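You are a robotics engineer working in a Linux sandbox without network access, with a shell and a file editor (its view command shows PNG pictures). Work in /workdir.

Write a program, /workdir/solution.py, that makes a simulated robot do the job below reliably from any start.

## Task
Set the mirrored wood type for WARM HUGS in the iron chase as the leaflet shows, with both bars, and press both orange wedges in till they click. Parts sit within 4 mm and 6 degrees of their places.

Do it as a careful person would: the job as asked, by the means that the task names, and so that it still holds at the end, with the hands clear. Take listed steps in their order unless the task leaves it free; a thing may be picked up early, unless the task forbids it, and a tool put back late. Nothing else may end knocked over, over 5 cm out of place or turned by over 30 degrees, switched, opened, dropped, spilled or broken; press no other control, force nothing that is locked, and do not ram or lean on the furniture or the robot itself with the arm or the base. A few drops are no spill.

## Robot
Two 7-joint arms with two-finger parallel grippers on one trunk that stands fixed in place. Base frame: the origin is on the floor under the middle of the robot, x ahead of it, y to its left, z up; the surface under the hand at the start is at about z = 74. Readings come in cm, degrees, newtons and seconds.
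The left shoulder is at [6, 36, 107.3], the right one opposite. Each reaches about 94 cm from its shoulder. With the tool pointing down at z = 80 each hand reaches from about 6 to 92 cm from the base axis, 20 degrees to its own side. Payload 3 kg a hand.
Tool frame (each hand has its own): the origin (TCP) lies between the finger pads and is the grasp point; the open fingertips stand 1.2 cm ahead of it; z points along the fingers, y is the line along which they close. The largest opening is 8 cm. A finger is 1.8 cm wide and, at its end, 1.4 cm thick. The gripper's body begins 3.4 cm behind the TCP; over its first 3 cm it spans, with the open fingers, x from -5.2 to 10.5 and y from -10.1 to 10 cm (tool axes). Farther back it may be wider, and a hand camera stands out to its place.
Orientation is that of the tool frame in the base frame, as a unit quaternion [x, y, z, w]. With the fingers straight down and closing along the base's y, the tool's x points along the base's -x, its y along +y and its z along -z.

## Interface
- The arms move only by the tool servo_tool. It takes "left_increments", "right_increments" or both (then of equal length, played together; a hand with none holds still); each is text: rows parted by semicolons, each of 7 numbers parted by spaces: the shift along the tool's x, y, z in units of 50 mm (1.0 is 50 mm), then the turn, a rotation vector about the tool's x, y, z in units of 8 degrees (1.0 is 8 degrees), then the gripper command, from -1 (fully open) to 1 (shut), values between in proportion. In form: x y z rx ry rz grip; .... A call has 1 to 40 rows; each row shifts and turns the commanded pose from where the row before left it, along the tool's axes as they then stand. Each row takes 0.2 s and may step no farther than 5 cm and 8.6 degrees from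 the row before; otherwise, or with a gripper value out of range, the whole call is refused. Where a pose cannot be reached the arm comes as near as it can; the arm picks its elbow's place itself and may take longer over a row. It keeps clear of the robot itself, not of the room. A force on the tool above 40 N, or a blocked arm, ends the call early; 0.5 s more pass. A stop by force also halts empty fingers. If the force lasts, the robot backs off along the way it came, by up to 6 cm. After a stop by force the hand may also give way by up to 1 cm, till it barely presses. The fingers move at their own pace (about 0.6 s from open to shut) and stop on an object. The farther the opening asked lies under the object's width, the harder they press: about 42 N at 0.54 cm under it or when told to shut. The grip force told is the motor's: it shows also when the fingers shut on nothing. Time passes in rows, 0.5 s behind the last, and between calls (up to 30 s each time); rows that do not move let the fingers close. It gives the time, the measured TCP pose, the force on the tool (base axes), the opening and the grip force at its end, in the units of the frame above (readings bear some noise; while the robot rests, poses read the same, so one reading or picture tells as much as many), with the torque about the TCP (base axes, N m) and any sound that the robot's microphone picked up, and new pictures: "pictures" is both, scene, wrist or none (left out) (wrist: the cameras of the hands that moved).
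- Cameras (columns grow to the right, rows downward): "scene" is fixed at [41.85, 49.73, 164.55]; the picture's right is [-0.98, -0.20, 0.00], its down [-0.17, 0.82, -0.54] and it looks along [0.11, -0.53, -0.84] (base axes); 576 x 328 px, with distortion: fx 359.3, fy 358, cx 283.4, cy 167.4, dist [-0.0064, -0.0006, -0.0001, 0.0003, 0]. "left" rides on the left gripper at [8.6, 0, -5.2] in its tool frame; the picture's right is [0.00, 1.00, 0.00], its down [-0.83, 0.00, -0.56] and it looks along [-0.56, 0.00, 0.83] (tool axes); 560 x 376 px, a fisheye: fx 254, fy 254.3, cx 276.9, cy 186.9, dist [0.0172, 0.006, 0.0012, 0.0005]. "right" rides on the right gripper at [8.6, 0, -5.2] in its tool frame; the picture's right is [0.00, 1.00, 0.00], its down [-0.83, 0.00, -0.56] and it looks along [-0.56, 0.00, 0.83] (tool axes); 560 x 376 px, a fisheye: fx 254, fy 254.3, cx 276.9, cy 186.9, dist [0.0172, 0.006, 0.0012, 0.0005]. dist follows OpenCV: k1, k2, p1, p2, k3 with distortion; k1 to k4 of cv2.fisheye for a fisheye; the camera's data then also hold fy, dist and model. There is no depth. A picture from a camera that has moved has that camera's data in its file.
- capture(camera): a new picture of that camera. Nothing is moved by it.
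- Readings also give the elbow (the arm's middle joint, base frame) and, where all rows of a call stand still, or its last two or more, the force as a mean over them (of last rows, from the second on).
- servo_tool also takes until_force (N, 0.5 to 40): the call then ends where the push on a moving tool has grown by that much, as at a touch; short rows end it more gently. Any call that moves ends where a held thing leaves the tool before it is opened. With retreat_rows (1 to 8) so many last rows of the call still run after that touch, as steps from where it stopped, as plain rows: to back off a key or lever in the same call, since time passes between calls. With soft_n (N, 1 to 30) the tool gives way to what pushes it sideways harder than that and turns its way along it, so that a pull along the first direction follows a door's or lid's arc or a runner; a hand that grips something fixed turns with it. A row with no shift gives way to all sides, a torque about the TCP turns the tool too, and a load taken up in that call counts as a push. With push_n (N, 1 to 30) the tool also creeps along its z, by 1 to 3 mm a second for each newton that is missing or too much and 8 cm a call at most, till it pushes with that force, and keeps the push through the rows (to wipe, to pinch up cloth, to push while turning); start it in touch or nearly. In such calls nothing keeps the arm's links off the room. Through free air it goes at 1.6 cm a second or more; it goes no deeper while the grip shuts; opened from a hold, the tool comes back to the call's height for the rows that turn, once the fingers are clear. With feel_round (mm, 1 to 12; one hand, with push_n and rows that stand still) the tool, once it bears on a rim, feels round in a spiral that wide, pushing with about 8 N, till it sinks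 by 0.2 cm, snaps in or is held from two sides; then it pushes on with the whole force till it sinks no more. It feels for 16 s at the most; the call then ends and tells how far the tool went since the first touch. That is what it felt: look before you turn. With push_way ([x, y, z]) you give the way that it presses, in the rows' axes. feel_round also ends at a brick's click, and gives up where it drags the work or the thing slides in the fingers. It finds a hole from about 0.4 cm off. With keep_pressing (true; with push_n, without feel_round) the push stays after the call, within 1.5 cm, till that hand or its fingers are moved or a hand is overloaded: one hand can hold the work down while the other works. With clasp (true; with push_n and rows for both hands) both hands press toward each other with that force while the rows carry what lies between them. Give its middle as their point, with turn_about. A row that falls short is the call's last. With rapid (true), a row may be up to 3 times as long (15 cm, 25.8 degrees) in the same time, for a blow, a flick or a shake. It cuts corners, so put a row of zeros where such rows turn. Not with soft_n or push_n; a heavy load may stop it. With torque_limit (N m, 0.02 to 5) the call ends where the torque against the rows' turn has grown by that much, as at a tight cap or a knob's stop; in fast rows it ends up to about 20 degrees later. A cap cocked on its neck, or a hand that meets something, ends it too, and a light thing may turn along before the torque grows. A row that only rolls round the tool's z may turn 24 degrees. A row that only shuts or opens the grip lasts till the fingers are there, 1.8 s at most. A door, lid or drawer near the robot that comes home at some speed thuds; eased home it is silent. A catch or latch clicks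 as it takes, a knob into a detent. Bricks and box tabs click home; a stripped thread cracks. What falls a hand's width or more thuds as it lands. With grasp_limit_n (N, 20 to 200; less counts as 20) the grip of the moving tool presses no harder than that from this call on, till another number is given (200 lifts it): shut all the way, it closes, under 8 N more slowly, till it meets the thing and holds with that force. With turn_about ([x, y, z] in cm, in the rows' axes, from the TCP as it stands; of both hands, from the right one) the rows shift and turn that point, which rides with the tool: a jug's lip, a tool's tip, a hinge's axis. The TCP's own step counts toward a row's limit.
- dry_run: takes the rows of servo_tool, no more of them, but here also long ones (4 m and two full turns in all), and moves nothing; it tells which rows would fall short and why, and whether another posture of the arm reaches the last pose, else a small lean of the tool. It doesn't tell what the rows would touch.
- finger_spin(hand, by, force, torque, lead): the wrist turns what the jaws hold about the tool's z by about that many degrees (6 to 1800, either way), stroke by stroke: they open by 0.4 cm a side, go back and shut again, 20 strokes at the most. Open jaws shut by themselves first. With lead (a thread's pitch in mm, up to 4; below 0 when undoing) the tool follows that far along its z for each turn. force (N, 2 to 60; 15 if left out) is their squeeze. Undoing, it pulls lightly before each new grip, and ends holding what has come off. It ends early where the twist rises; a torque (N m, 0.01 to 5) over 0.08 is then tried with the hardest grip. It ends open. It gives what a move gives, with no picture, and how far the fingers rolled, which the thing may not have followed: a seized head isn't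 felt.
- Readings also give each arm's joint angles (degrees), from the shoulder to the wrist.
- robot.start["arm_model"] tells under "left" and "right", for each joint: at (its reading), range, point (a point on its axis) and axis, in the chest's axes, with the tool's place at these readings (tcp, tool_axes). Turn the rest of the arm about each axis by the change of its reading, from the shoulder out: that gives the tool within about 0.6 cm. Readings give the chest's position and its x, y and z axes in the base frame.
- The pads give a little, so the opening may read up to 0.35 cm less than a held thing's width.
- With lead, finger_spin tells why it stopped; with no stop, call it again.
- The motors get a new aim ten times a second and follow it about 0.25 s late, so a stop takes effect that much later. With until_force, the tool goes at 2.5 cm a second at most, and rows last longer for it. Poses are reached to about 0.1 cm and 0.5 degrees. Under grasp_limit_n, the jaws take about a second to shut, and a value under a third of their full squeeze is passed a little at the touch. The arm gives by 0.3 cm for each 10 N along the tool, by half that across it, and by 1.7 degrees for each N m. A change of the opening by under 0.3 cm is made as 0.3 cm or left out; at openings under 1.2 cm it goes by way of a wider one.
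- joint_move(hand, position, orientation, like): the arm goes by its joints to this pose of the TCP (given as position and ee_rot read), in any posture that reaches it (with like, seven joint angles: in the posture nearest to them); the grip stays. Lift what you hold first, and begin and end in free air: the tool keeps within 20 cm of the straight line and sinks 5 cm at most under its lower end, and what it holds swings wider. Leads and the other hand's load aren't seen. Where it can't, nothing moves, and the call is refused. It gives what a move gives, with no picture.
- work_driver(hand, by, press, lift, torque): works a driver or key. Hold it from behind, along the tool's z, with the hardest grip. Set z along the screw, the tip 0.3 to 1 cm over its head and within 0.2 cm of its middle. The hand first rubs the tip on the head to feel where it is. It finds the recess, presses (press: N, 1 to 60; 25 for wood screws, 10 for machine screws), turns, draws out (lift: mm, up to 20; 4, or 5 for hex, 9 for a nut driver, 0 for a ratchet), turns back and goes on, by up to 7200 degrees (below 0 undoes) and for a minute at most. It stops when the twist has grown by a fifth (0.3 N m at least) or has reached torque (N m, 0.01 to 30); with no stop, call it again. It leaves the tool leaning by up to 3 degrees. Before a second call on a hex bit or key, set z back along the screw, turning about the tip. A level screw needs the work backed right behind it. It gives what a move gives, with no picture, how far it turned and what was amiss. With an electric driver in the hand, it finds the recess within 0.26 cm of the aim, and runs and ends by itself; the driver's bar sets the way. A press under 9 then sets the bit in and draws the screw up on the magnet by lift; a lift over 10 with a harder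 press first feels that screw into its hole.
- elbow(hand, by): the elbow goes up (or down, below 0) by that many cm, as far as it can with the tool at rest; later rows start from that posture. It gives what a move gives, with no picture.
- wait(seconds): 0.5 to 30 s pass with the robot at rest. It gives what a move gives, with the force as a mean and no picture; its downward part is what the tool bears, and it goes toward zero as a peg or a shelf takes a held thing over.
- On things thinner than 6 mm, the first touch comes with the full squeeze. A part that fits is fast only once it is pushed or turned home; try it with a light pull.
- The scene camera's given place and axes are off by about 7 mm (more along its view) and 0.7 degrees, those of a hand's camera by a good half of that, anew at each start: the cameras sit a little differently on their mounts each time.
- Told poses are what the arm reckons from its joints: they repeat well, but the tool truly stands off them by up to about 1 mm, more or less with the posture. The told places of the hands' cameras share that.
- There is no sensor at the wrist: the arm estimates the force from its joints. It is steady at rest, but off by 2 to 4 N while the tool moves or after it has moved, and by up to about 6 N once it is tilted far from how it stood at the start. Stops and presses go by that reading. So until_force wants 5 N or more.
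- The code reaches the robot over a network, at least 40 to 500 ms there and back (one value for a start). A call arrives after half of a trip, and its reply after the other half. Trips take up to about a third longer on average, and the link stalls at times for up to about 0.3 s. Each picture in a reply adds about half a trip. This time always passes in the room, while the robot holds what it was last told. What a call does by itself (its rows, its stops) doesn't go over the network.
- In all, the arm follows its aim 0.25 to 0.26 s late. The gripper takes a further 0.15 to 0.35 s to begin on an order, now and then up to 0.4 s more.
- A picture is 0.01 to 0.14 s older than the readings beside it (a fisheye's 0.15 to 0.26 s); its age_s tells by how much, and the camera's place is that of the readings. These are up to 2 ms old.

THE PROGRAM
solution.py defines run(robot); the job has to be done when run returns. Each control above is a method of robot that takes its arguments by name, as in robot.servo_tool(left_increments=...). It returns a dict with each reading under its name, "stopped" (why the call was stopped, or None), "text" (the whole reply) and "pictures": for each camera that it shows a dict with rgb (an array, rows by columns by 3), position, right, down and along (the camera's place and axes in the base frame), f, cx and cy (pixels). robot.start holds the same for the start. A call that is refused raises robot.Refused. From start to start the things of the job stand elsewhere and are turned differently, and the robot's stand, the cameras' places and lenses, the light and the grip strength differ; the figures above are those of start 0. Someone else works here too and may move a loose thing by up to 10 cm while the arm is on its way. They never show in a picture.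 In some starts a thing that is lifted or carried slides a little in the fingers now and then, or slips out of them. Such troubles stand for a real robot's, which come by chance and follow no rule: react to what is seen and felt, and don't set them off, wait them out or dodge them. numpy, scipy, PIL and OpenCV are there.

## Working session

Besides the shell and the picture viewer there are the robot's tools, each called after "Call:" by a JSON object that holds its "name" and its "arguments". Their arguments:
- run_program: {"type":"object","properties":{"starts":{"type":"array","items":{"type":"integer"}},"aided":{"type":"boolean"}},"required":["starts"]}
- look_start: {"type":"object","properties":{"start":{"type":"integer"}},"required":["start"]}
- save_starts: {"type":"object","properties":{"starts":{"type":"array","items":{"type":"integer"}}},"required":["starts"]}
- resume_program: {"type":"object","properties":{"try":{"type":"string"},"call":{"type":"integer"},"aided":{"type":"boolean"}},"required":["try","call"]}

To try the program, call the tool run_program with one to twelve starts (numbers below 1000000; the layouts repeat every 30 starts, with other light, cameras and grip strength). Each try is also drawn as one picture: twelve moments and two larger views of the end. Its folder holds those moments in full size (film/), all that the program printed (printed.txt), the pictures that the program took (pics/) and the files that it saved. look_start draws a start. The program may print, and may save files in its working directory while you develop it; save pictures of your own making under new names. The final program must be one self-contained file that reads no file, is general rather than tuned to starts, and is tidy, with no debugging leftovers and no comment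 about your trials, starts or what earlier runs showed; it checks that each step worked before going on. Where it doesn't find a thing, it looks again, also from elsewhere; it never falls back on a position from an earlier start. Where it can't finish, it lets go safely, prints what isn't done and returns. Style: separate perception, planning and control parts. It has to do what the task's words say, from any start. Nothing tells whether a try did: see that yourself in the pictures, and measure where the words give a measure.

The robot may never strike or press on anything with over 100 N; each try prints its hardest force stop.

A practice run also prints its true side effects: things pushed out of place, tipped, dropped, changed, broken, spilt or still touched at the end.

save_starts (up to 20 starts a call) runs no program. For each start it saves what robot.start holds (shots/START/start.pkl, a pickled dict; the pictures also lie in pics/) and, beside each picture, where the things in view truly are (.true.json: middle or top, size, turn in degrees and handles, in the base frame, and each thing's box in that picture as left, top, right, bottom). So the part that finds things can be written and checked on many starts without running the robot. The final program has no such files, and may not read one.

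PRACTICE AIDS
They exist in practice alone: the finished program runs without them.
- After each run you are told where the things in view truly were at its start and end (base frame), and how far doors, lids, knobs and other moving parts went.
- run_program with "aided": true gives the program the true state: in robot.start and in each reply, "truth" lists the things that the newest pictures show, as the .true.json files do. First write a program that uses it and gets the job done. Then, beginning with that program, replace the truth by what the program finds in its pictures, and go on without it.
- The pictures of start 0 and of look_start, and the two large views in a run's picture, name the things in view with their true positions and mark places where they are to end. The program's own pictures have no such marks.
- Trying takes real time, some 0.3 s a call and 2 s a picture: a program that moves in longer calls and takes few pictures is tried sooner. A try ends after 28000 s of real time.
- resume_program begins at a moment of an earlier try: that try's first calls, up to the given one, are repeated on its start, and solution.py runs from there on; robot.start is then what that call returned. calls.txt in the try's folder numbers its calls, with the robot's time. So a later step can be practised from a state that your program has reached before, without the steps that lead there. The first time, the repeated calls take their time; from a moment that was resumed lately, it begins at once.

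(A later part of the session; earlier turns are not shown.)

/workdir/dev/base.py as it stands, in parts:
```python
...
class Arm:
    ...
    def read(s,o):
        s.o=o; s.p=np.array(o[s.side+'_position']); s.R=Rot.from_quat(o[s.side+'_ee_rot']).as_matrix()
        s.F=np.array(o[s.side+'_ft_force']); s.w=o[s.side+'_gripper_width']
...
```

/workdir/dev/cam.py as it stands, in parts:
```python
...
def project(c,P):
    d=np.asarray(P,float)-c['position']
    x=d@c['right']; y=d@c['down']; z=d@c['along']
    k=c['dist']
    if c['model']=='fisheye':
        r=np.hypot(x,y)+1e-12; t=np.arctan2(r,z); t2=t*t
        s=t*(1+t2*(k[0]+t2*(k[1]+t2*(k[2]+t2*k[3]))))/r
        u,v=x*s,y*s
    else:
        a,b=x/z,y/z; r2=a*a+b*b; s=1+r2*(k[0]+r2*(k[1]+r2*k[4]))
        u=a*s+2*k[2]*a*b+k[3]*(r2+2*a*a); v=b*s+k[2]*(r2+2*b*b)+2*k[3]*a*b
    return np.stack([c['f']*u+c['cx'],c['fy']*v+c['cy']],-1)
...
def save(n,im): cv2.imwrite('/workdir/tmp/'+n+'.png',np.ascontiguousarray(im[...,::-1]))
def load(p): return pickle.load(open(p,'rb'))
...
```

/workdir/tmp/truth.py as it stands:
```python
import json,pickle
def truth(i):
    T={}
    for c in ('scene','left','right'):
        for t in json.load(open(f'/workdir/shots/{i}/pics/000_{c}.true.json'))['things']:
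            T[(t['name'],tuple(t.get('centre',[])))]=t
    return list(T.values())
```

View /workdir/tmp/a.png

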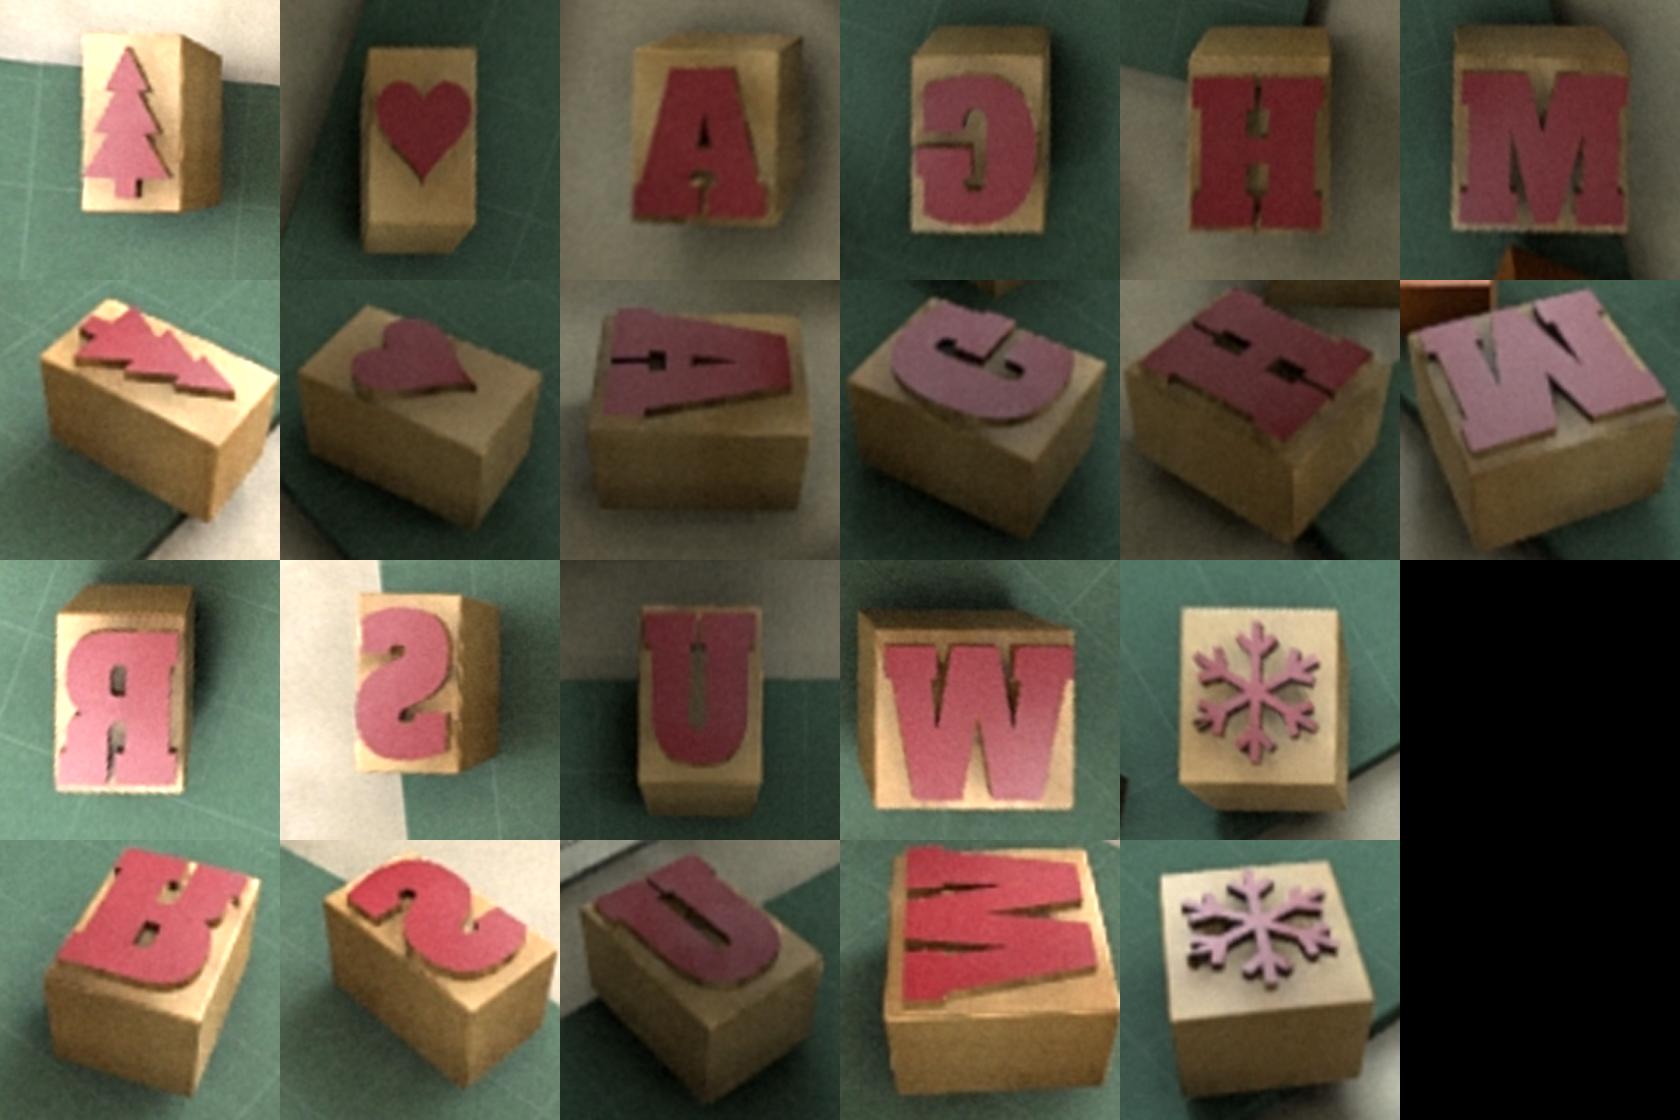

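View /workdir/tmp/b.png

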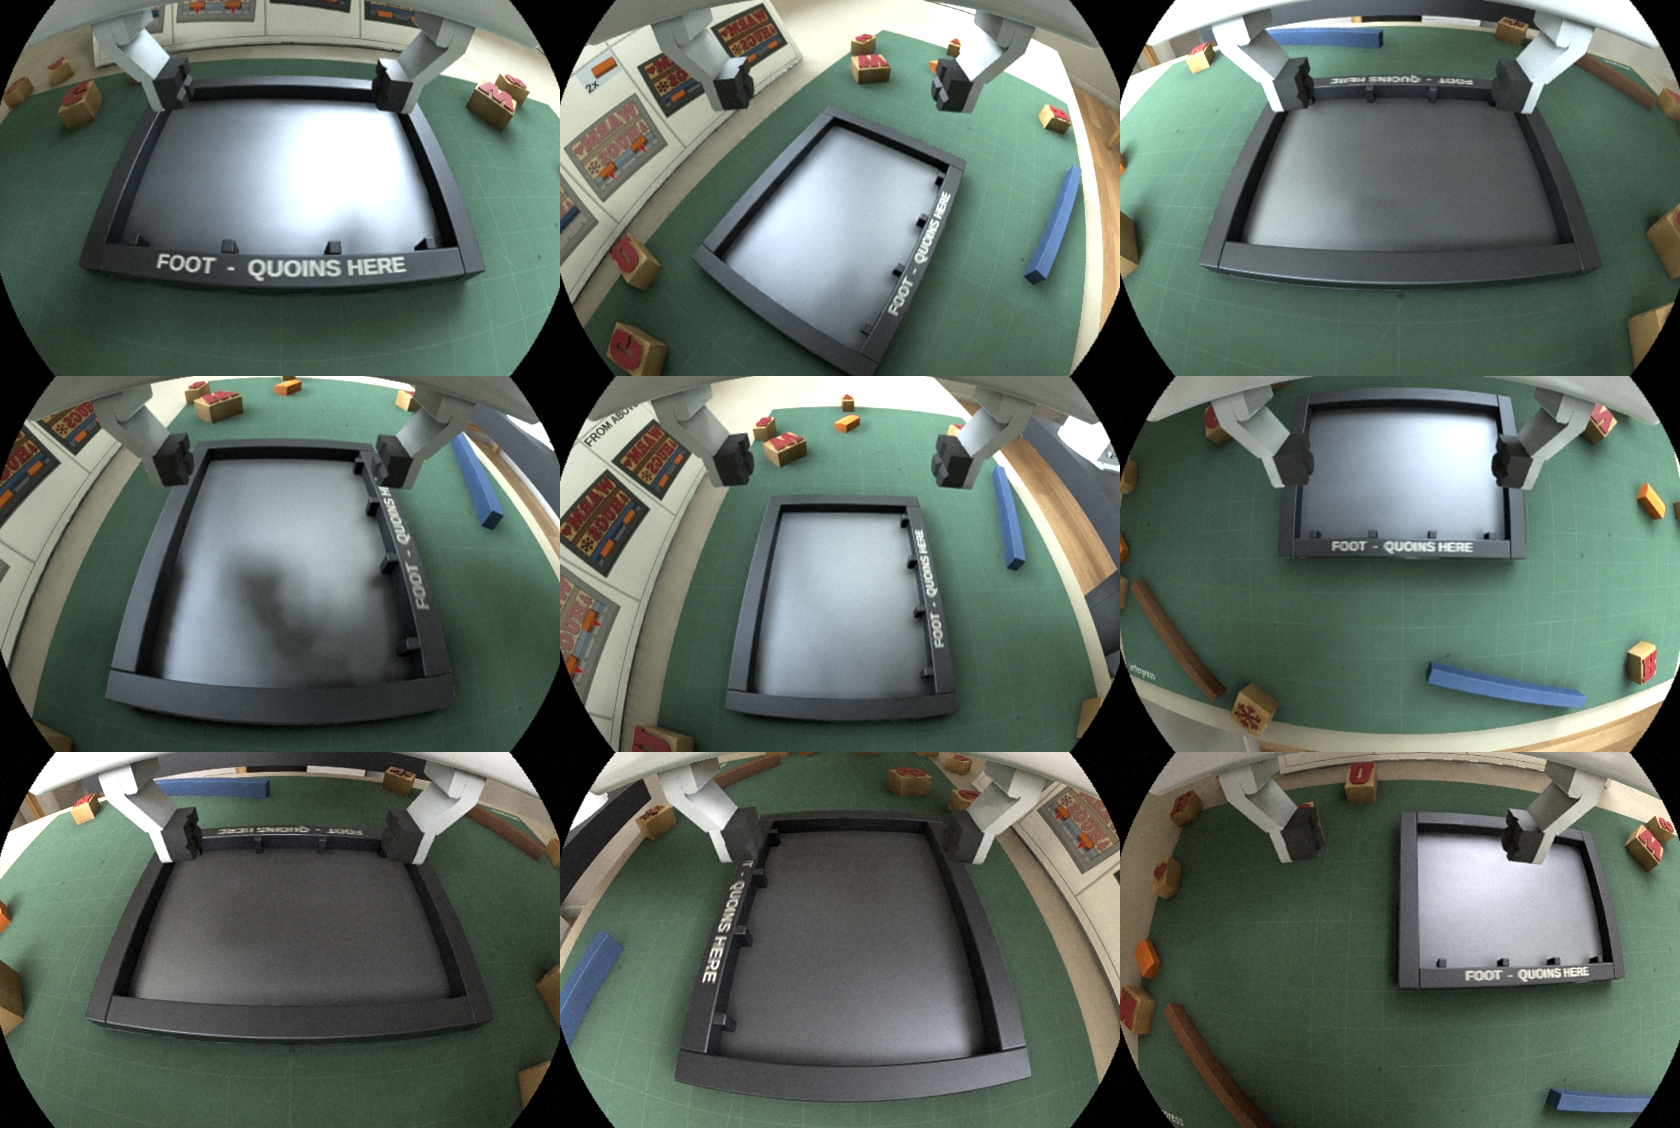

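```bash
mkdir -p /workdir/src && cd /workdir/src && cat > 00_head.py <<'E'
"""Sets the wood type for WARM HUGS in the iron chase and locks it with the two wedges.

Lengths are in cm and angles in degrees.  The file has five parts: the geometry of
the kit, perception, planning, control, and the job that ties them together.
"""
import itertools

import cv2
import numpy as np
from scipy.optimize import linear_sum_assignment
from scipy.spatial import ConvexHull
from scipy.spatial.transform import Rotation

E
cat > 10_geometry.py <<'E'

# =============================================================================
# Geometry
# =============================================================================

X, Y, Z = np.eye(3)


def vec(*values):
    return np.array(values, float)


def unit(v):
    return v / (np.linalg.norm(v, axis=-1, keepdims=True) + 1e-12)


def turn(axis, angle):
    return Rotation.from_rotvec(np.asarray(axis, float) * np.radians(angle)).as_matrix()


def turn_vector(matrix):
    return Rotation.from_matrix(matrix).as_rotvec(degrees=True)


def angle_between(a, b):
    return float(np.degrees(np.arccos(np.clip(unit(a) @ unit(b), -1, 1))))


def heading(v):
    return float(np.degrees(np.arctan2(v[1], v[0])))


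def wrap(angle, period=360):
    return (angle + period / 2) % period - period / 2


def corners(size):
    return np.array(list(itertools.product((-0.5, 0.5), repeat=3))) * size


class Pose:
    """A rigid placement; the columns of R are its axes."""

    def __init__(self, p=(0, 0, 0), R=None):
        self.p = np.array(p, float)
        self.R = np.eye(3) if R is None else np.array(R, float)

    def __matmul__(self, other):
        if isinstance(other, Pose):
            return Pose(self.R @ other.p + self.p, self.R @ other.R)
        return np.asarray(other, float) @ self.R.T + self.p

    def inverse(self):
        return Pose(-self.R.T @ self.p, self.R.T)

    def shifted(self, by):
        return Pose(self.p + by, self.R)

    def at_height(self, z):
        return Pose((self.p[0], self.p[1], z), self.R)

    def nudged(self, step):
        """Shifted by step[:3] and turned about its origin by step[3:] (radians)."""
        return Pose(self.p + step[:3], Rotation.from_rotvec(step[3:]).as_matrix() @ self.R)


class Box:
    def __init__(self, pose, size):
        self.pose, self.size = pose, np.array(size, float)

    def moved(self, frame):
        return Box(frame @ self.pose, self.size)

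    def corners(self):
        return self.pose @ corners(self.size)

    def blocks(self, eye, points):
        """Which of the points this box hides from the eye."""
        start = (eye - self.pose.p) @ self.pose.R
        way = (points - eye) @ self.pose.R + 1e-9
        a, b = (-self.size / 2 - start) / way, (self.size / 2 - start) / way
        enter, leave = np.minimum(a, b).max(-1), np.maximum(a, b).min(-1)
        return (enter < leave) & (enter < 0.995) & (leave > 0)

    def gap(self, other):
        """A lower bound of the distance to another box, below zero where they overlap."""
        a, b = self.pose.R.T, other.pose.R.T
        crossed = np.cross(a[:, None], b[None]).reshape(9, 3)
        axes = np.vstack([a, b, unit(crossed[np.linalg.norm(crossed, axis=1) > 1e-3])])
        reach = np.abs(axes @ a.T) @ self.size / 2 + np.abs(axes @ b.T) @ other.size / 2
        return float((np.abs(axes @ (other.pose.p - self.pose.p)) - reach).max())


def span(x, y, z):
    """The box between these limits on each axis."""
    limits = np.array([x, y, z], float)
    return Box(Pose(limits.mean(1)), np.ptp(limits, axis=1))


E
cat > ../dev/fitlab.py <<'E'
exec(open('/workdir/src/00_head.py').read()); exec(open('/workdir/src/10_geometry.py').read())
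CAMERA_ON_TOOL=Pose((8.6,0,-5.2),np.array([[0,1,0],[-0.8265,0,-0.563],[-0.563,0,0.8265]]).T)
def hand_boxes(opening):
    boxes=[span((-2.2,2.2),(-10.2,10.2),(-11,-3.4))]
    for s in (-1,1):
        h=opening/2
        boxes+=[span((-1,1),(s*(h-.08),s*(h+1.55)),(-.7,1.3)),span((-1.2,1.2),(s*(h+.7),s*(h+2.8)),(-3.6,-.6))]
    return boxes
class View:
    def __init__(s,pic,tool,opening,mount):
        s.pic=pic; s.tool=tool; s.mount=mount; s.opening=opening
        U,_,V=np.linalg.svd(np.array([pic['right'],pic['down'],pic['along']]).T)
        s.told=Pose(pic['position'],U@V)
        rgb=pic['rgb'].astype(np.float32)
        s.rgb=cv2.GaussianBlur(rgb,(0,0),0.6)
        s.valid=np.ones(rgb.shape[:2],np.float32)
    @property
    def pose(s): return s.told@s.mount['pose']
    def lens(s,d):
        k=s.pic['dist']; r=np.hypot(d[...,0],d[...,1])+1e-12; t=np.arctan2(r,d[...,2]); t2=t*t
        m=t*(1+t2*(k[0]+t2*(k[1]+t2*(k[2]+t2*k[3]))))/r*s.mount.get('f',1)
        return np.stack([s.pic['f']*d[...,0]*m+s.pic['cx'],s.pic['fy']*d[...,1]*m+s.pic['cy']],-1)
    def project(s,P): return s.lens(s.pose.inverse()@P)
def samples(a,b,na,nb,step=0.25,margin=0.15):
    a,b=np.array(a,float),np.array(b,float); L=np.linalg.norm(b-a); n=max(2,int(round((L-2*margin)/step))+1)
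    t=np.linspace(margin,L-margin,n)[:,None]; d=(b-a)/L
    return np.hstack([a+t*d,np.tile(np.r_[d,na,nb],(n,1))])
def chase_edges(ox=6.9,oy=9.1,ix=5.6,iy=7.8):
    E=[]
    for s in (-1,1):
        E+=[samples((s*ox,-oy,0),(s*ox,oy,0),Z,s*X,.5),samples((-ox,s*oy,0),(ox,s*oy,0),Z,s*Y,.5),
            samples((s*ix,-iy,0),(s*ix,iy,0),Z,-s*X,.5),samples((-ix,s*iy,0),(ix,s*iy,0),Z,-s*Y,.5)]
    return E
def box_edges(size,z0=0):
    E=[];h=np.array(size)/2;I=np.eye(3)
    for k in range(3):
        i,j=(k+1)%3,(k+2)%3
        for a,b in itertools.product((-1,1),repeat=2):
            c=a*h[i]*I[i]+b*h[j]*I[j]+z0*Z
            E.append(samples(c-h[k]*I[k],c+h[k]*I[k],a*I[i],b*I[j]))
    return E
MIX=np.array([[.33,.34,.33],[1.2,-1.2,0],[.4,.4,-.8]],np.float32)
def measure(v,pose,E,reach,wide=2):
    P=pose@E[:,:3]; t,na,nb=(E[:,i:i+3]@pose.R.T for i in (3,6,9)); cam=v.pose
    ray=unit(cam.p-P); fa,fb=(ray*na).sum(1),(ray*nb).sum(1)
    ok=np.maximum(fa,fb)>0.15
    for b in hand_boxes(v.opening): ok&=~b.moved(v.tool).blocks(cam.p,P)
    u=v.project(P); J=np.stack([(v.project(P+e*1e-3)-u)/1e-3 for e in np.eye(3)],-1)
    ok&=(np.hypot(u[:,0]-277,u[:,1]-187)<270)&(u[:,1]>5)&(u[:,1]<370)
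    tt=unit(np.einsum('nij,nj->ni',J,t)); n=tt[:,::-1]*[1,-1]
    n*=np.sign(np.einsum('ni,nij,nj->n',n,J,na+nb)+1e-9)[:,None]
    s=np.arange(-reach-1.5,reach+1.6,.5)
    g=(u[:,None,None]+s[None,:,None,None]*n[:,None,None]+np.arange(-wide,wide+1)[None,None,:,None]*tt[:,None,None]).astype(np.float32)
    pr=cv2.remap(v.rgb,g[...,0].reshape(len(u),-1),g[...,1].reshape(len(u),-1),cv2.INTER_LINEAR).reshape(len(u),len(s),-1,3).mean(2)
    d=(pr[:,4:]-pr[:,:-4])@MIX.T; lum=pr.mean((1,2))[:,None]
    sc=np.linalg.norm(d,axis=2)/(lum+20); s=s[2:-2]
    peak=(sc[:,1:-1]>=sc[:,:-2])&(sc[:,1:-1]>sc[:,2:])
    val=np.where(peak,np.sqrt(sc[:,1:-1])*np.exp(-.5*(s[1:-1]/(reach*.6))**2),0); k=val.argmax(1)+1; i=np.arange(len(u))
    a,b,c=sc[i,k-1],sc[i,k],sc[i,k+1]; off=s[k]+.5*np.clip(.5*(a-c)/(a-2*b+c-1e-9),-.5,.5)
    w=np.clip(b/.15,0,1)*(val.max(1)>0)*ok
    return P,np.einsum('ni,nij->nj',n,J),off,w,u,n,fb
E
cat > ../dev/t_cal.py <<'E'
import sys; sys.path.insert(0,'/workdir/dev')
from fitlab import *
from cam import load,save
for side,pre in (('left','cal'),('right','calR')):
  for sel in (range(17),[0,1,6,7,8,9],[1,7,9],[0,6,8,15]):
    m={'pose':Pose()}; V=[]
    for k in sel:
        pic,p,R,_=load(f'/workdir/runs/006_start3/{pre}{k}.pkl'); V.append(View(pic,Pose(p,R),8,m))
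    ch=Pose((65.3,3,76.2)); EE=chase_edges(); E=np.vstack(EE); idx=np.concatenate([[i]*len(e) for i,e in enumerate(EE)])
    for reach in (10,10,8,6,4,3,2,2,2):
        A=[];b=[];W=[];I=[]
        for v in V:
            P,g,off,w,u,n,fb=measure(v,ch,E,reach,3)
            cam=v.pose
            a=np.hstack([g,np.cross(P-ch.p,g),-g@v.told.R,-np.cross(P-cam.p,g)@v.told.R])
            A.append(a);b.append(off);W.append(w);I.append(np.c_[idx,fb>0,np.linalg.norm(g,axis=1)])
        A=np.vstack(A);b=np.concatenate(b);W=np.concatenate(W);I=np.vstack(I); x=np.zeros(12)
        for it in range(5):
            r=b-A@x; w=W/(1+(r/(reach*.25))**2)**2
            x=np.linalg.solve((A.T*w)@A+np.diag([1,1,1,1e8,1e8,1]+[1]*6),(A.T*w)@b)
        ch=ch.nudged(x[:6]); m['pose']=m['pose'].nudged(x[6:])
    print(side,len(V),'chase',ch.p.round(3),turn_vector(ch.R).round(2),'mount',m['pose'].p.round(3),turn_vector(m['pose'].R).round(2),'rms',np.sqrt((w*r*r).sum()/w.sum()).round(2),(w.sum()/W.sum()).round(2))
    if len(V)==17:
        for e in range(8):
            print('  edge',e,[(f,int((k:=(I[:,0]==e)&(I[:,1]==f)&(W>.3)).sum()),round(float(np.median(r[k])),2)) for f in (0,1) if ((I[:,0]==e)&(I[:,1]==f)&(W>.3)).any()])
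        import pickle; pickle.dump((m['pose'].p,m['pose'].R),open(f'/workdir/tmp/mount_{side}.pkl','wb'))
E
python3 ../dev/t_cal.py
```

```text
left 17 chase [65.287  2.937 76.119] [-0.01 -0.01  0.08] mount [-0.072 -0.289 -0.044] [-0.33  0.11 -0.59] rms 0.27 0.49
  edge 0 [(0, 401, 0.01), (1, 162, -0.21)]
  edge 1 [(0, 384, -0.15), (1, 28, -1.14)]
  edge 2 [(0, 210, -0.57), (1, 304, -0.05)]
  edge 3 [(0, 23, 1.11), (1, 319, -0.11)]
  edge 4 [(0, 484, -0.19), (1, 74, -0.18)]
  edge 5 [(0, 383, 0.12), (1, 28, -1.16)]
  edge 6 [(0, 63, -0.16), (1, 445, -0.13)]
  edge 7 [(0, 89, -0.65), (1, 254, -0.12)]
left 6 chase [65.288  2.953 78.525] [-0.01 -0.   -8.81] mount [ 1.332  1.149 -1.997] [-0.25 -4.97  6.77] rms 0.25 0.52
left 3 chase [65.3    2.958 75.682] [-0.    0.    8.88] mount [-1.452 -0.486  0.38 ] [-0.46  5.08 -7.91] rms 0.24 0.58
left 4 chase [65.264  2.95  76.042] [ 0.   -0.01 -0.38] mount [-0.035 -0.275  0.023] [-0.17 -0.04 -0.16] rms 0.25 0.51
right 17 chase [65.257  2.998 75.976] [ 0.01 -0.   -0.1 ] mount [ 0.224 -0.398  0.241] [-0.06  0.69 -0.09] rms 0.3 0.43
  edge 0 [(0, 367, -0.15), (1, 221, -0.45)]
  edge 1 [(0, 380, -0.26), (1, 28, -0.75)]
  edge 2 [(0, 208, -0.83), (1, 296, 0.07)]
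  edge 3 [(0, 92, -0.69), (1, 259, -0.28)]
  edge 4 [(0, 491, -0.32), (1, 74, -0.13)]
  edge 5 [(0, 410, 0.02)]
  edge 6 [(0, 60, 0.04), (1, 446, -0.05)]
  edge 7 [(0, 23, 0.19), (1, 319, -0.23)]
right 6 chase [65.25   3.027 76.053] [ 0.01 -0.   -6.42] mount [ 1.472 -1.321 -0.492] [-0.02 -3.21  4.96] rms 0.26 0.5
right 3 chase [65.263  2.962 75.298] [ 0.   -0.    1.71] mount [-0.161  0.03   0.471] [ 2.15  1.41 -1.66] rms 0.27 0.43
right 4 chase [65.27   2.902 76.469] [ 0.   -0.    1.02] mount [-0.22   0.403 -0.564] [ 2.    0.94 -1.14] rms 0.29 0.42
```

```bash
cd /workdir && cat > dev/t_cal2.py <<'E'
import sys; sys.path.insert(0,'/workdir/dev')
from fitlab import *
from cam import load,save
np.set_printoptions(suppress=True,linewidth=200)
for side,pre in (('left','cal'),('right','calR')):
    m={'pose':Pose(*load(f'/workdir/tmp/mount_{side}.pkl'))}; V=[]
    for k in range(17):
        pic,p,R,_=load(f'/workdir/runs/006_start3/{pre}{k}.pkl'); V.append(View(pic,Pose(p,R),8,m))
    dims=np.array([6.9,9.1,5.6,7.8])
    C=[Pose((65.3,3,76.1)) for v in V]; ims=[]
    for reach in (6,4,3,2,2,2,2):
        EE=chase_edges(*dims); E=np.vstack(EE); idx=np.concatenate([[i]*len(e) for i,e in enumerate(EE)])
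        A=[];b=[];W=[];I=[];N=len(V)*6+7
        for j,v in enumerate(V):
            ch=C[j]
            P,g,off,w,u,n,fb=measure(v,ch,E,reach,3)
            a=np.zeros((len(P),N)); a[:,j*6:j*6+6]=np.hstack([g,np.cross(P-ch.p,g)])
            for q in range(4):
                k=idx%4==q; a[k,-7+q]=g[k,q%2]*np.where(idx[k]<4,-1,1)
            a[:,-3]=((u-[277,187])*n).sum(1); a[:,-2:]=n
            A.append(a);b.append(off);W.append(w);I.append(np.c_[idx,fb>0,[j]*len(P)])
        A=np.vstack(A);b=np.concatenate(b);W=np.concatenate(W);I=np.vstack(I); x=np.zeros(N)
        for it in range(5):
            r=b-A@x; w=W/(1+(r/(reach*.25))**2)**2
            x=np.linalg.solve((A.T*w)@A+np.diag([1]*(N-7)+[1,1e8,1,1,1,1,1]),(A.T*w)@b)
        C=[c.nudged(x[j*6:j*6+6]) for j,c in enumerate(C)]; dims+=x[-7:-3]; m['f']=m.get('f',1)+x[-3]
        for v in V: v.pic['cx']+=x[-2]; v.pic['cy']+=x[-1]
    print(side,dims.round(3),m['f'],V[0].pic['cx'],V[0].pic['cy'],pic['f'],load(f'/workdir/runs/006_start3/{pre}0.pkl')[0]['cx'],load(f'/workdir/runs/006_start3/{pre}0.pkl')[0]['cy'],'rms',np.sqrt((w*r*r).sum()/w.sum()).round(2),(w.sum()/W.sum()).round(2))
    for j,c in enumerate(C): print('  ',j,(c.p-[65.3,3,76.2]).round(2),turn_vector(c.R).round(2),(w[I[:,2]==j].sum()/W[I[:,2]==j].sum()).round(2))
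    for e in range(8):
        print('  edge',e,[(f,int((k:=(I[:,0]==e)&(I[:,1]==f)&(W>.3)).sum()),round(float(np.median(r[k])),2)) for f in (0,1) if ((I[:,0]==e)&(I[:,1]==f)&(W>.3)).any()])
    if side=='left':
      for j in (0,8):
        v=V[j]; P,g,off,w,u,n,fb=measure(v,C[j],E,2,3)
        im=cv2.resize(np.clip(v.pic['rgb']*1.8,0,255).astype(np.uint8),None,fx=3,fy=3,interpolation=cv2.INTER_CUBIC)
        for q,ww in zip(u,w):
            if ww>0: cv2.circle(im,tuple(np.round(q*3+1).astype(int)),1,(255,0,0),-1)
        ims.append(im[100:900,200:1500] if j==0 else im[50:950,200:1500])
      save('a',np.vstack(ims))
E
python3 dev/t_cal2.py
```

```text
left [6.878 9.1   5.633 7.808] 1.0013645161096967 276.63929627215174 185.8066598320243 254.0 276.9 186.9 rms 0.2 0.66
   0 [ 0.12 -0.08 -0.05] [ 0.12 -0.24  0.26] 0.66
   1 [ 0.06 -0.04 -0.05] [0.07 0.08 0.13] 0.63
   2 [ 0.04 -0.08 -0.04] [-0.13  0.09  0.24] 0.66
   3 [ 0.07 -0.13 -0.09] [-0.31 -0.05  0.03] 0.77
   4 [ 0.01 -0.12 -0.09] [-0.53  0.21  0.11] 0.62
   5 [-0.01 -0.13 -0.09] [-0.51  0.13  0.11] 0.66
   6 [-0.04 -0.13 -0.06] [ 0.28 -0.26  0.15] 0.53
   7 [-0.08 -0.09 -0.05] [0.07 0.38 0.04] 0.59
   8 [ 0.02 -0.07 -0.07] [-0.38  0.1  -0.02] 0.61
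   9 [ 0.02 -0.11 -0.07] [-0.39  0.02  0.08] 0.72
   10 [ 0.02  0.06 -0.06] [ 0.13 -0.07  0.01] 0.65
   11 [ 0.03  0.07 -0.13] [ 0.04 -0.03  0.04] 0.68
   12 [ 0.02 -0.03 -0.02] [ 0.19 -0.16  0.2 ] 0.73
   13 [ 0.07 -0.14 -0.13] [ 0.26 -0.32  0.16] 0.68
   14 [ 0.07  0.06 -0.08] [ 0.04 -0.26  0.07] 0.65
   15 [ 0.05 -0.   -0.  ] [0.06 0.17 0.04] 0.68
   16 [ 0.06 -0.05 -0.06] [ 0.08 -0.17  0.19] 0.66
  edge 0 [(0, 405, 0.32), (1, 184, -0.03)]
  edge 1 [(0, 383, -0.07), (1, 28, -0.04)]
  edge 2 [(0, 211, -0.16), (1, 297, 0.08)]
  edge 3 [(0, 44, 0.05), (1, 287, -0.07)]
  edge 4 [(0, 482, -0.0), (1, 74, 0.02)]
  edge 5 [(0, 382, 0.09), (1, 28, -0.07)]
  edge 6 [(0, 63, 0.63), (1, 446, -0.01)]
  edge 7 [(0, 91, -0.26), (1, 256, -0.03)]
right [6.885 9.1   5.646 7.833] 0.9998917258825708 276.4176887109253 187.11924642389783 254.0 276.9 186.9 rms 0.21 0.64
   0 [-0.03  0.02 -0.26] [0.31 0.05 0.07] 0.66
   1 [-0.04  0.04 -0.25] [0.23 0.28 0.16] 0.6
   2 [-0.03 -0.   -0.23] [0.23 0.33 0.01] 0.57
   3 [-0.04 -0.03 -0.36] [ 0.06  0.69 -0.01] 0.6
   4 [-0.04 -0.03 -0.29] [ 0.36  0.52 -0.13] 0.61
   5 [-0.03 -0.06 -0.28] [-0.01  0.56 -0.04] 0.55
   6 [-0.02 -0.1  -0.22] [ 0.53 -0.09 -0.2 ] 0.6
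   7 [-0.04 -0.03 -0.25] [-0.13  0.13 -0.07] 0.6
   8 [ 0.03  0.04 -0.27] [0.05 0.74 0.13] 0.57
   9 [-0.02 -0.03 -0.29] [0.2  0.76 0.05] 0.66
   10 [-0.01 -0.01 -0.22] [0.11 0.15 0.03] 0.63
   11 [ 0.02  0.03 -0.29] [ 0.01  0.1  -0.09] 0.77
   12 [-0.05 -0.   -0.27] [ 0.12 -0.02 -0.09] 0.72
   13 [-0.04 -0.02 -0.28] [ 0.3   0.1  -0.07] 0.73
   14 [-0.09  0.09 -0.28] [0.22 0.11 0.11] 0.61
   15 [-0.06 -0.02 -0.17] [0.39 0.17 0.05] 0.69
   16 [ 0.11  0.   -0.32] [ 0.09  0.05 -0.06] 0.69
  edge 0 [(0, 368, 0.23), (1, 221, -0.02)]
  edge 1 [(0, 379, -0.13), (1, 28, 0.1)]
  edge 2 [(0, 220, -0.21), (1, 298, 0.1)]
  edge 3 [(0, 69, -0.0), (1, 282, -0.12)]
  edge 4 [(0, 493, -0.02), (1, 74, 0.02)]
  edge 5 [(0, 410, 0.13)]
  edge 6 [(0, 60, 0.91), (1, 446, -0.01)]
  edge 7 [(0, 23, -0.11), (1, 319, -0.05)]
```

View /workdir/tmp/a.png

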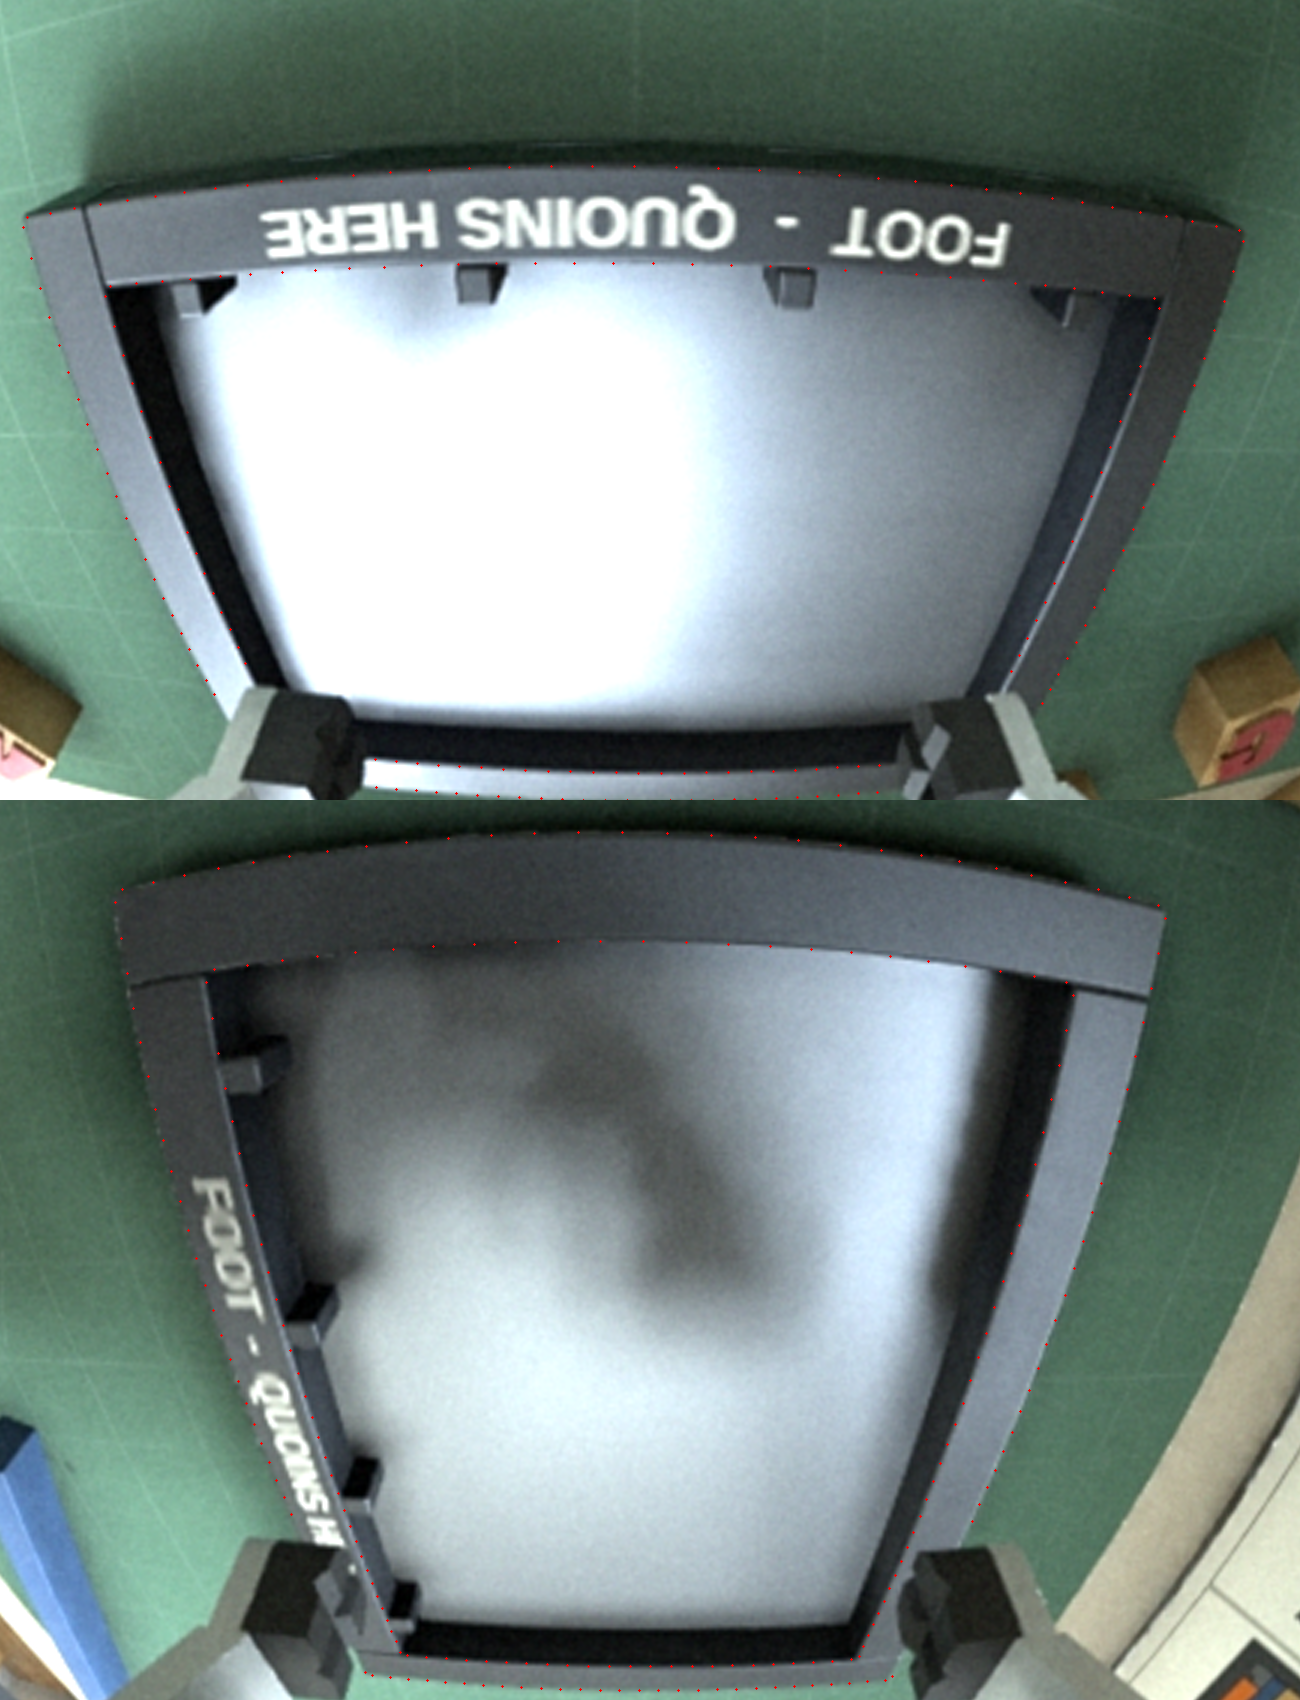

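```bash
cd /workdir && cat > dev/t_glyph.py <<'E'
import sys,glob,pickle; sys.path.insert(0,'/workdir/dev'); sys.path.insert(0,'/workdir/tmp')
from fitlab import *
from cam import load,save
from truth import truth
np.set_printoptions(suppress=True,linewidth=200)
T={t['name'].replace(' ','_'):t for t in truth(3)}
M={s:{'pose':Pose(*load(f'/workdir/tmp/mount_{s}.pkl'))} for s in ('left','right')}
out={};ims=[]
def rect(v,pose,z,ppc=100,w=4.4,h=4.0):
    j,i=np.meshgrid(np.arange(int(w*ppc)),np.arange(int(h*ppc)))
    P=np.stack([(j+.5)/ppc-w/2,h/2-(i+.5)/ppc,0*j+z],-1); uv=v.project(pose@P).astype(np.float32)
    return cv2.remap(v.rgb,uv[...,0],uv[...,1],cv2.INTER_CUBIC)
def mag(im): return (im[...,0]+im[...,2]-2*im[...,1])/(im.sum(-1)/3+30)
for f in sorted(glob.glob('/workdir/runs/006_start3/a_*.pkl')):
    n=f.split('/a_')[1][:-4]; t=T[n]; side='left' if t['centre'][1]>0 else 'right'
    V=[]
    for ff in (f,f.replace('/a_','/b_')):
        pic,p,R,_=load(ff); V.append(View(pic,Pose(p,R),8,M[side]))
    size=np.array(t['size']); size[2]=2.1
    C=[Pose([*t['centre'][:2],t['foot_top_z'][0]+2.1-(.07 if side=='left' else .25)],turn(Z,t['yaw'])) for v in V]
    for reach in (5,4,3,2,2,2):
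        E=np.vstack(box_edges(size,-size[2]/2)); A=[];b=[];W=[]
        for j,v in enumerate(V):
            P,g,off,w,u,nn,fb=measure(v,C[j],E,reach,1)
            a=np.zeros((len(P),12)); a[:,j*3:j*3+3]=g; a[:,6:9]=np.cross(P-C[j].p,g); gl=g@C[j].R
            a[:,9]=gl[:,0]*E[:,0]/size[0]; a[:,10]=gl[:,1]*E[:,1]/size[1]; a[:,11]=gl[:,2]*E[:,2]/size[2]
            A.append(a);b.append(off);W.append(w)
        A=np.vstack(A);b=np.concatenate(b);W=np.concatenate(W);x=np.zeros(12)
        for it in range(5):
            r=b-A@x; w=W/(1+(r/(reach*.25))**2)**2
            x=np.linalg.solve((A.T*w)@A+np.diag([1]*6+[1e7,1e7,1]+[1 if reach<3 else 1e8,1e8,1]),(A.T*w)@b)
        C=[c.nudged(np.r_[x[j*3:j*3+3],x[6:9]]) for j,c in enumerate(C)]; size+=x[9:]
    cc=[]
    for z in np.arange(.1,.36,.02):
        a,b=[mag(rect(v,c,z,40)) for v,c in zip(V,C)]; cc.append(np.corrcoef(a.ravel(),b.ravel())[0,1])
    print(n,size.round(2),t['size'][0],[(c.p-t['centre']).round(2) for c in C],round(wrap(heading(C[0].R[:,0])-t['yaw']),1),'relief',.1+.02*np.argmax(cc),round(max(cc),3))
    out[n]=[(rect(v,c,.2)) for v,c in zip(V,C)]
    ims.append(np.hstack([cv2.resize(np.clip(100+mag(i)*200,0,255),None,fx=.6,fy=.6) for i in out[n]]))
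pickle.dump(out,open('/workdir/tmp/rects.pkl','wb'))
ims.append(ims[0]*0)
save('a',np.dstack([np.vstack([np.hstack(ims[i:i+3]) for i in range(0,12,3)]).astype(np.uint8)]*3))
E
python3 dev/t_glyph.py
```

```text
fir_block [1.98 3.6  2.11] 2.0 [array([0.  , 0.04, 0.61]), array([0.06, 0.09, 0.61])] -0.2 relief 0.18 0.935
heart_block [2.18 3.6  2.1 ] 2.2 [array([ 0.02, -0.06,  0.79]), array([ 0.03, -0.08,  0.78])] 0.3 relief 0.22 0.938
letter_a_block [3.01 3.6  2.09] 3.0 [array([-0.03, -0.01,  0.52]), array([ 0.02, -0.12,  0.8 ])] -0.4 relief 0.24000000000000002 0.977
letter_g_block [2.68 3.6  2.1 ] 2.7 [array([ 0.  , -0.06,  0.84]), array([ 0.  , -0.07,  0.81])] 0.6 relief 0.22 0.949
letter_h_block [2.94 3.6  2.06] 2.9 [array([ 0.09, -0.04,  0.59]), array([ 0.1 , -0.12,  0.75])] 0.6 relief 0.26 0.972
letter_m_block [3.59 3.6  2.15] 3.6 [array([ 0.01, -0.06,  0.8 ]), array([ 0.08, -0.1 ,  0.76])] -0.2 relief 0.16 0.89
letter_r_block [2.59 3.6  2.07] 2.6 [array([0.  , 0.02, 0.62]), array([0.03, 0.02, 0.68])] -0.7 relief 0.2 0.967
letter_s_block [2.06 3.6  2.1 ] 2.1 [array([-0.03,  0.02,  0.65]), array([0.06, 0.09, 0.65])] -0.7 relief 0.24000000000000002 0.97
letter_u_block [2.51 3.6  2.11] 2.5 [array([ 0.01, -0.05,  0.85]), array([ 0.05, -0.11,  0.73])] 0.4 relief 0.24000000000000002 0.961
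letter_w_block [3.99 3.6  2.11] 4.0 [array([-0.04,  0.01,  0.67]), array([0.04, 0.1 , 0.66])] -0.3 relief 0.22 0.979
snowflake_block [3.2  3.6  2.14] 3.2 [array([ 0.01, -0.06,  0.79]), array([ 0.02, -0.09,  0.76])] -0.2 relief 0.14 0.929
```

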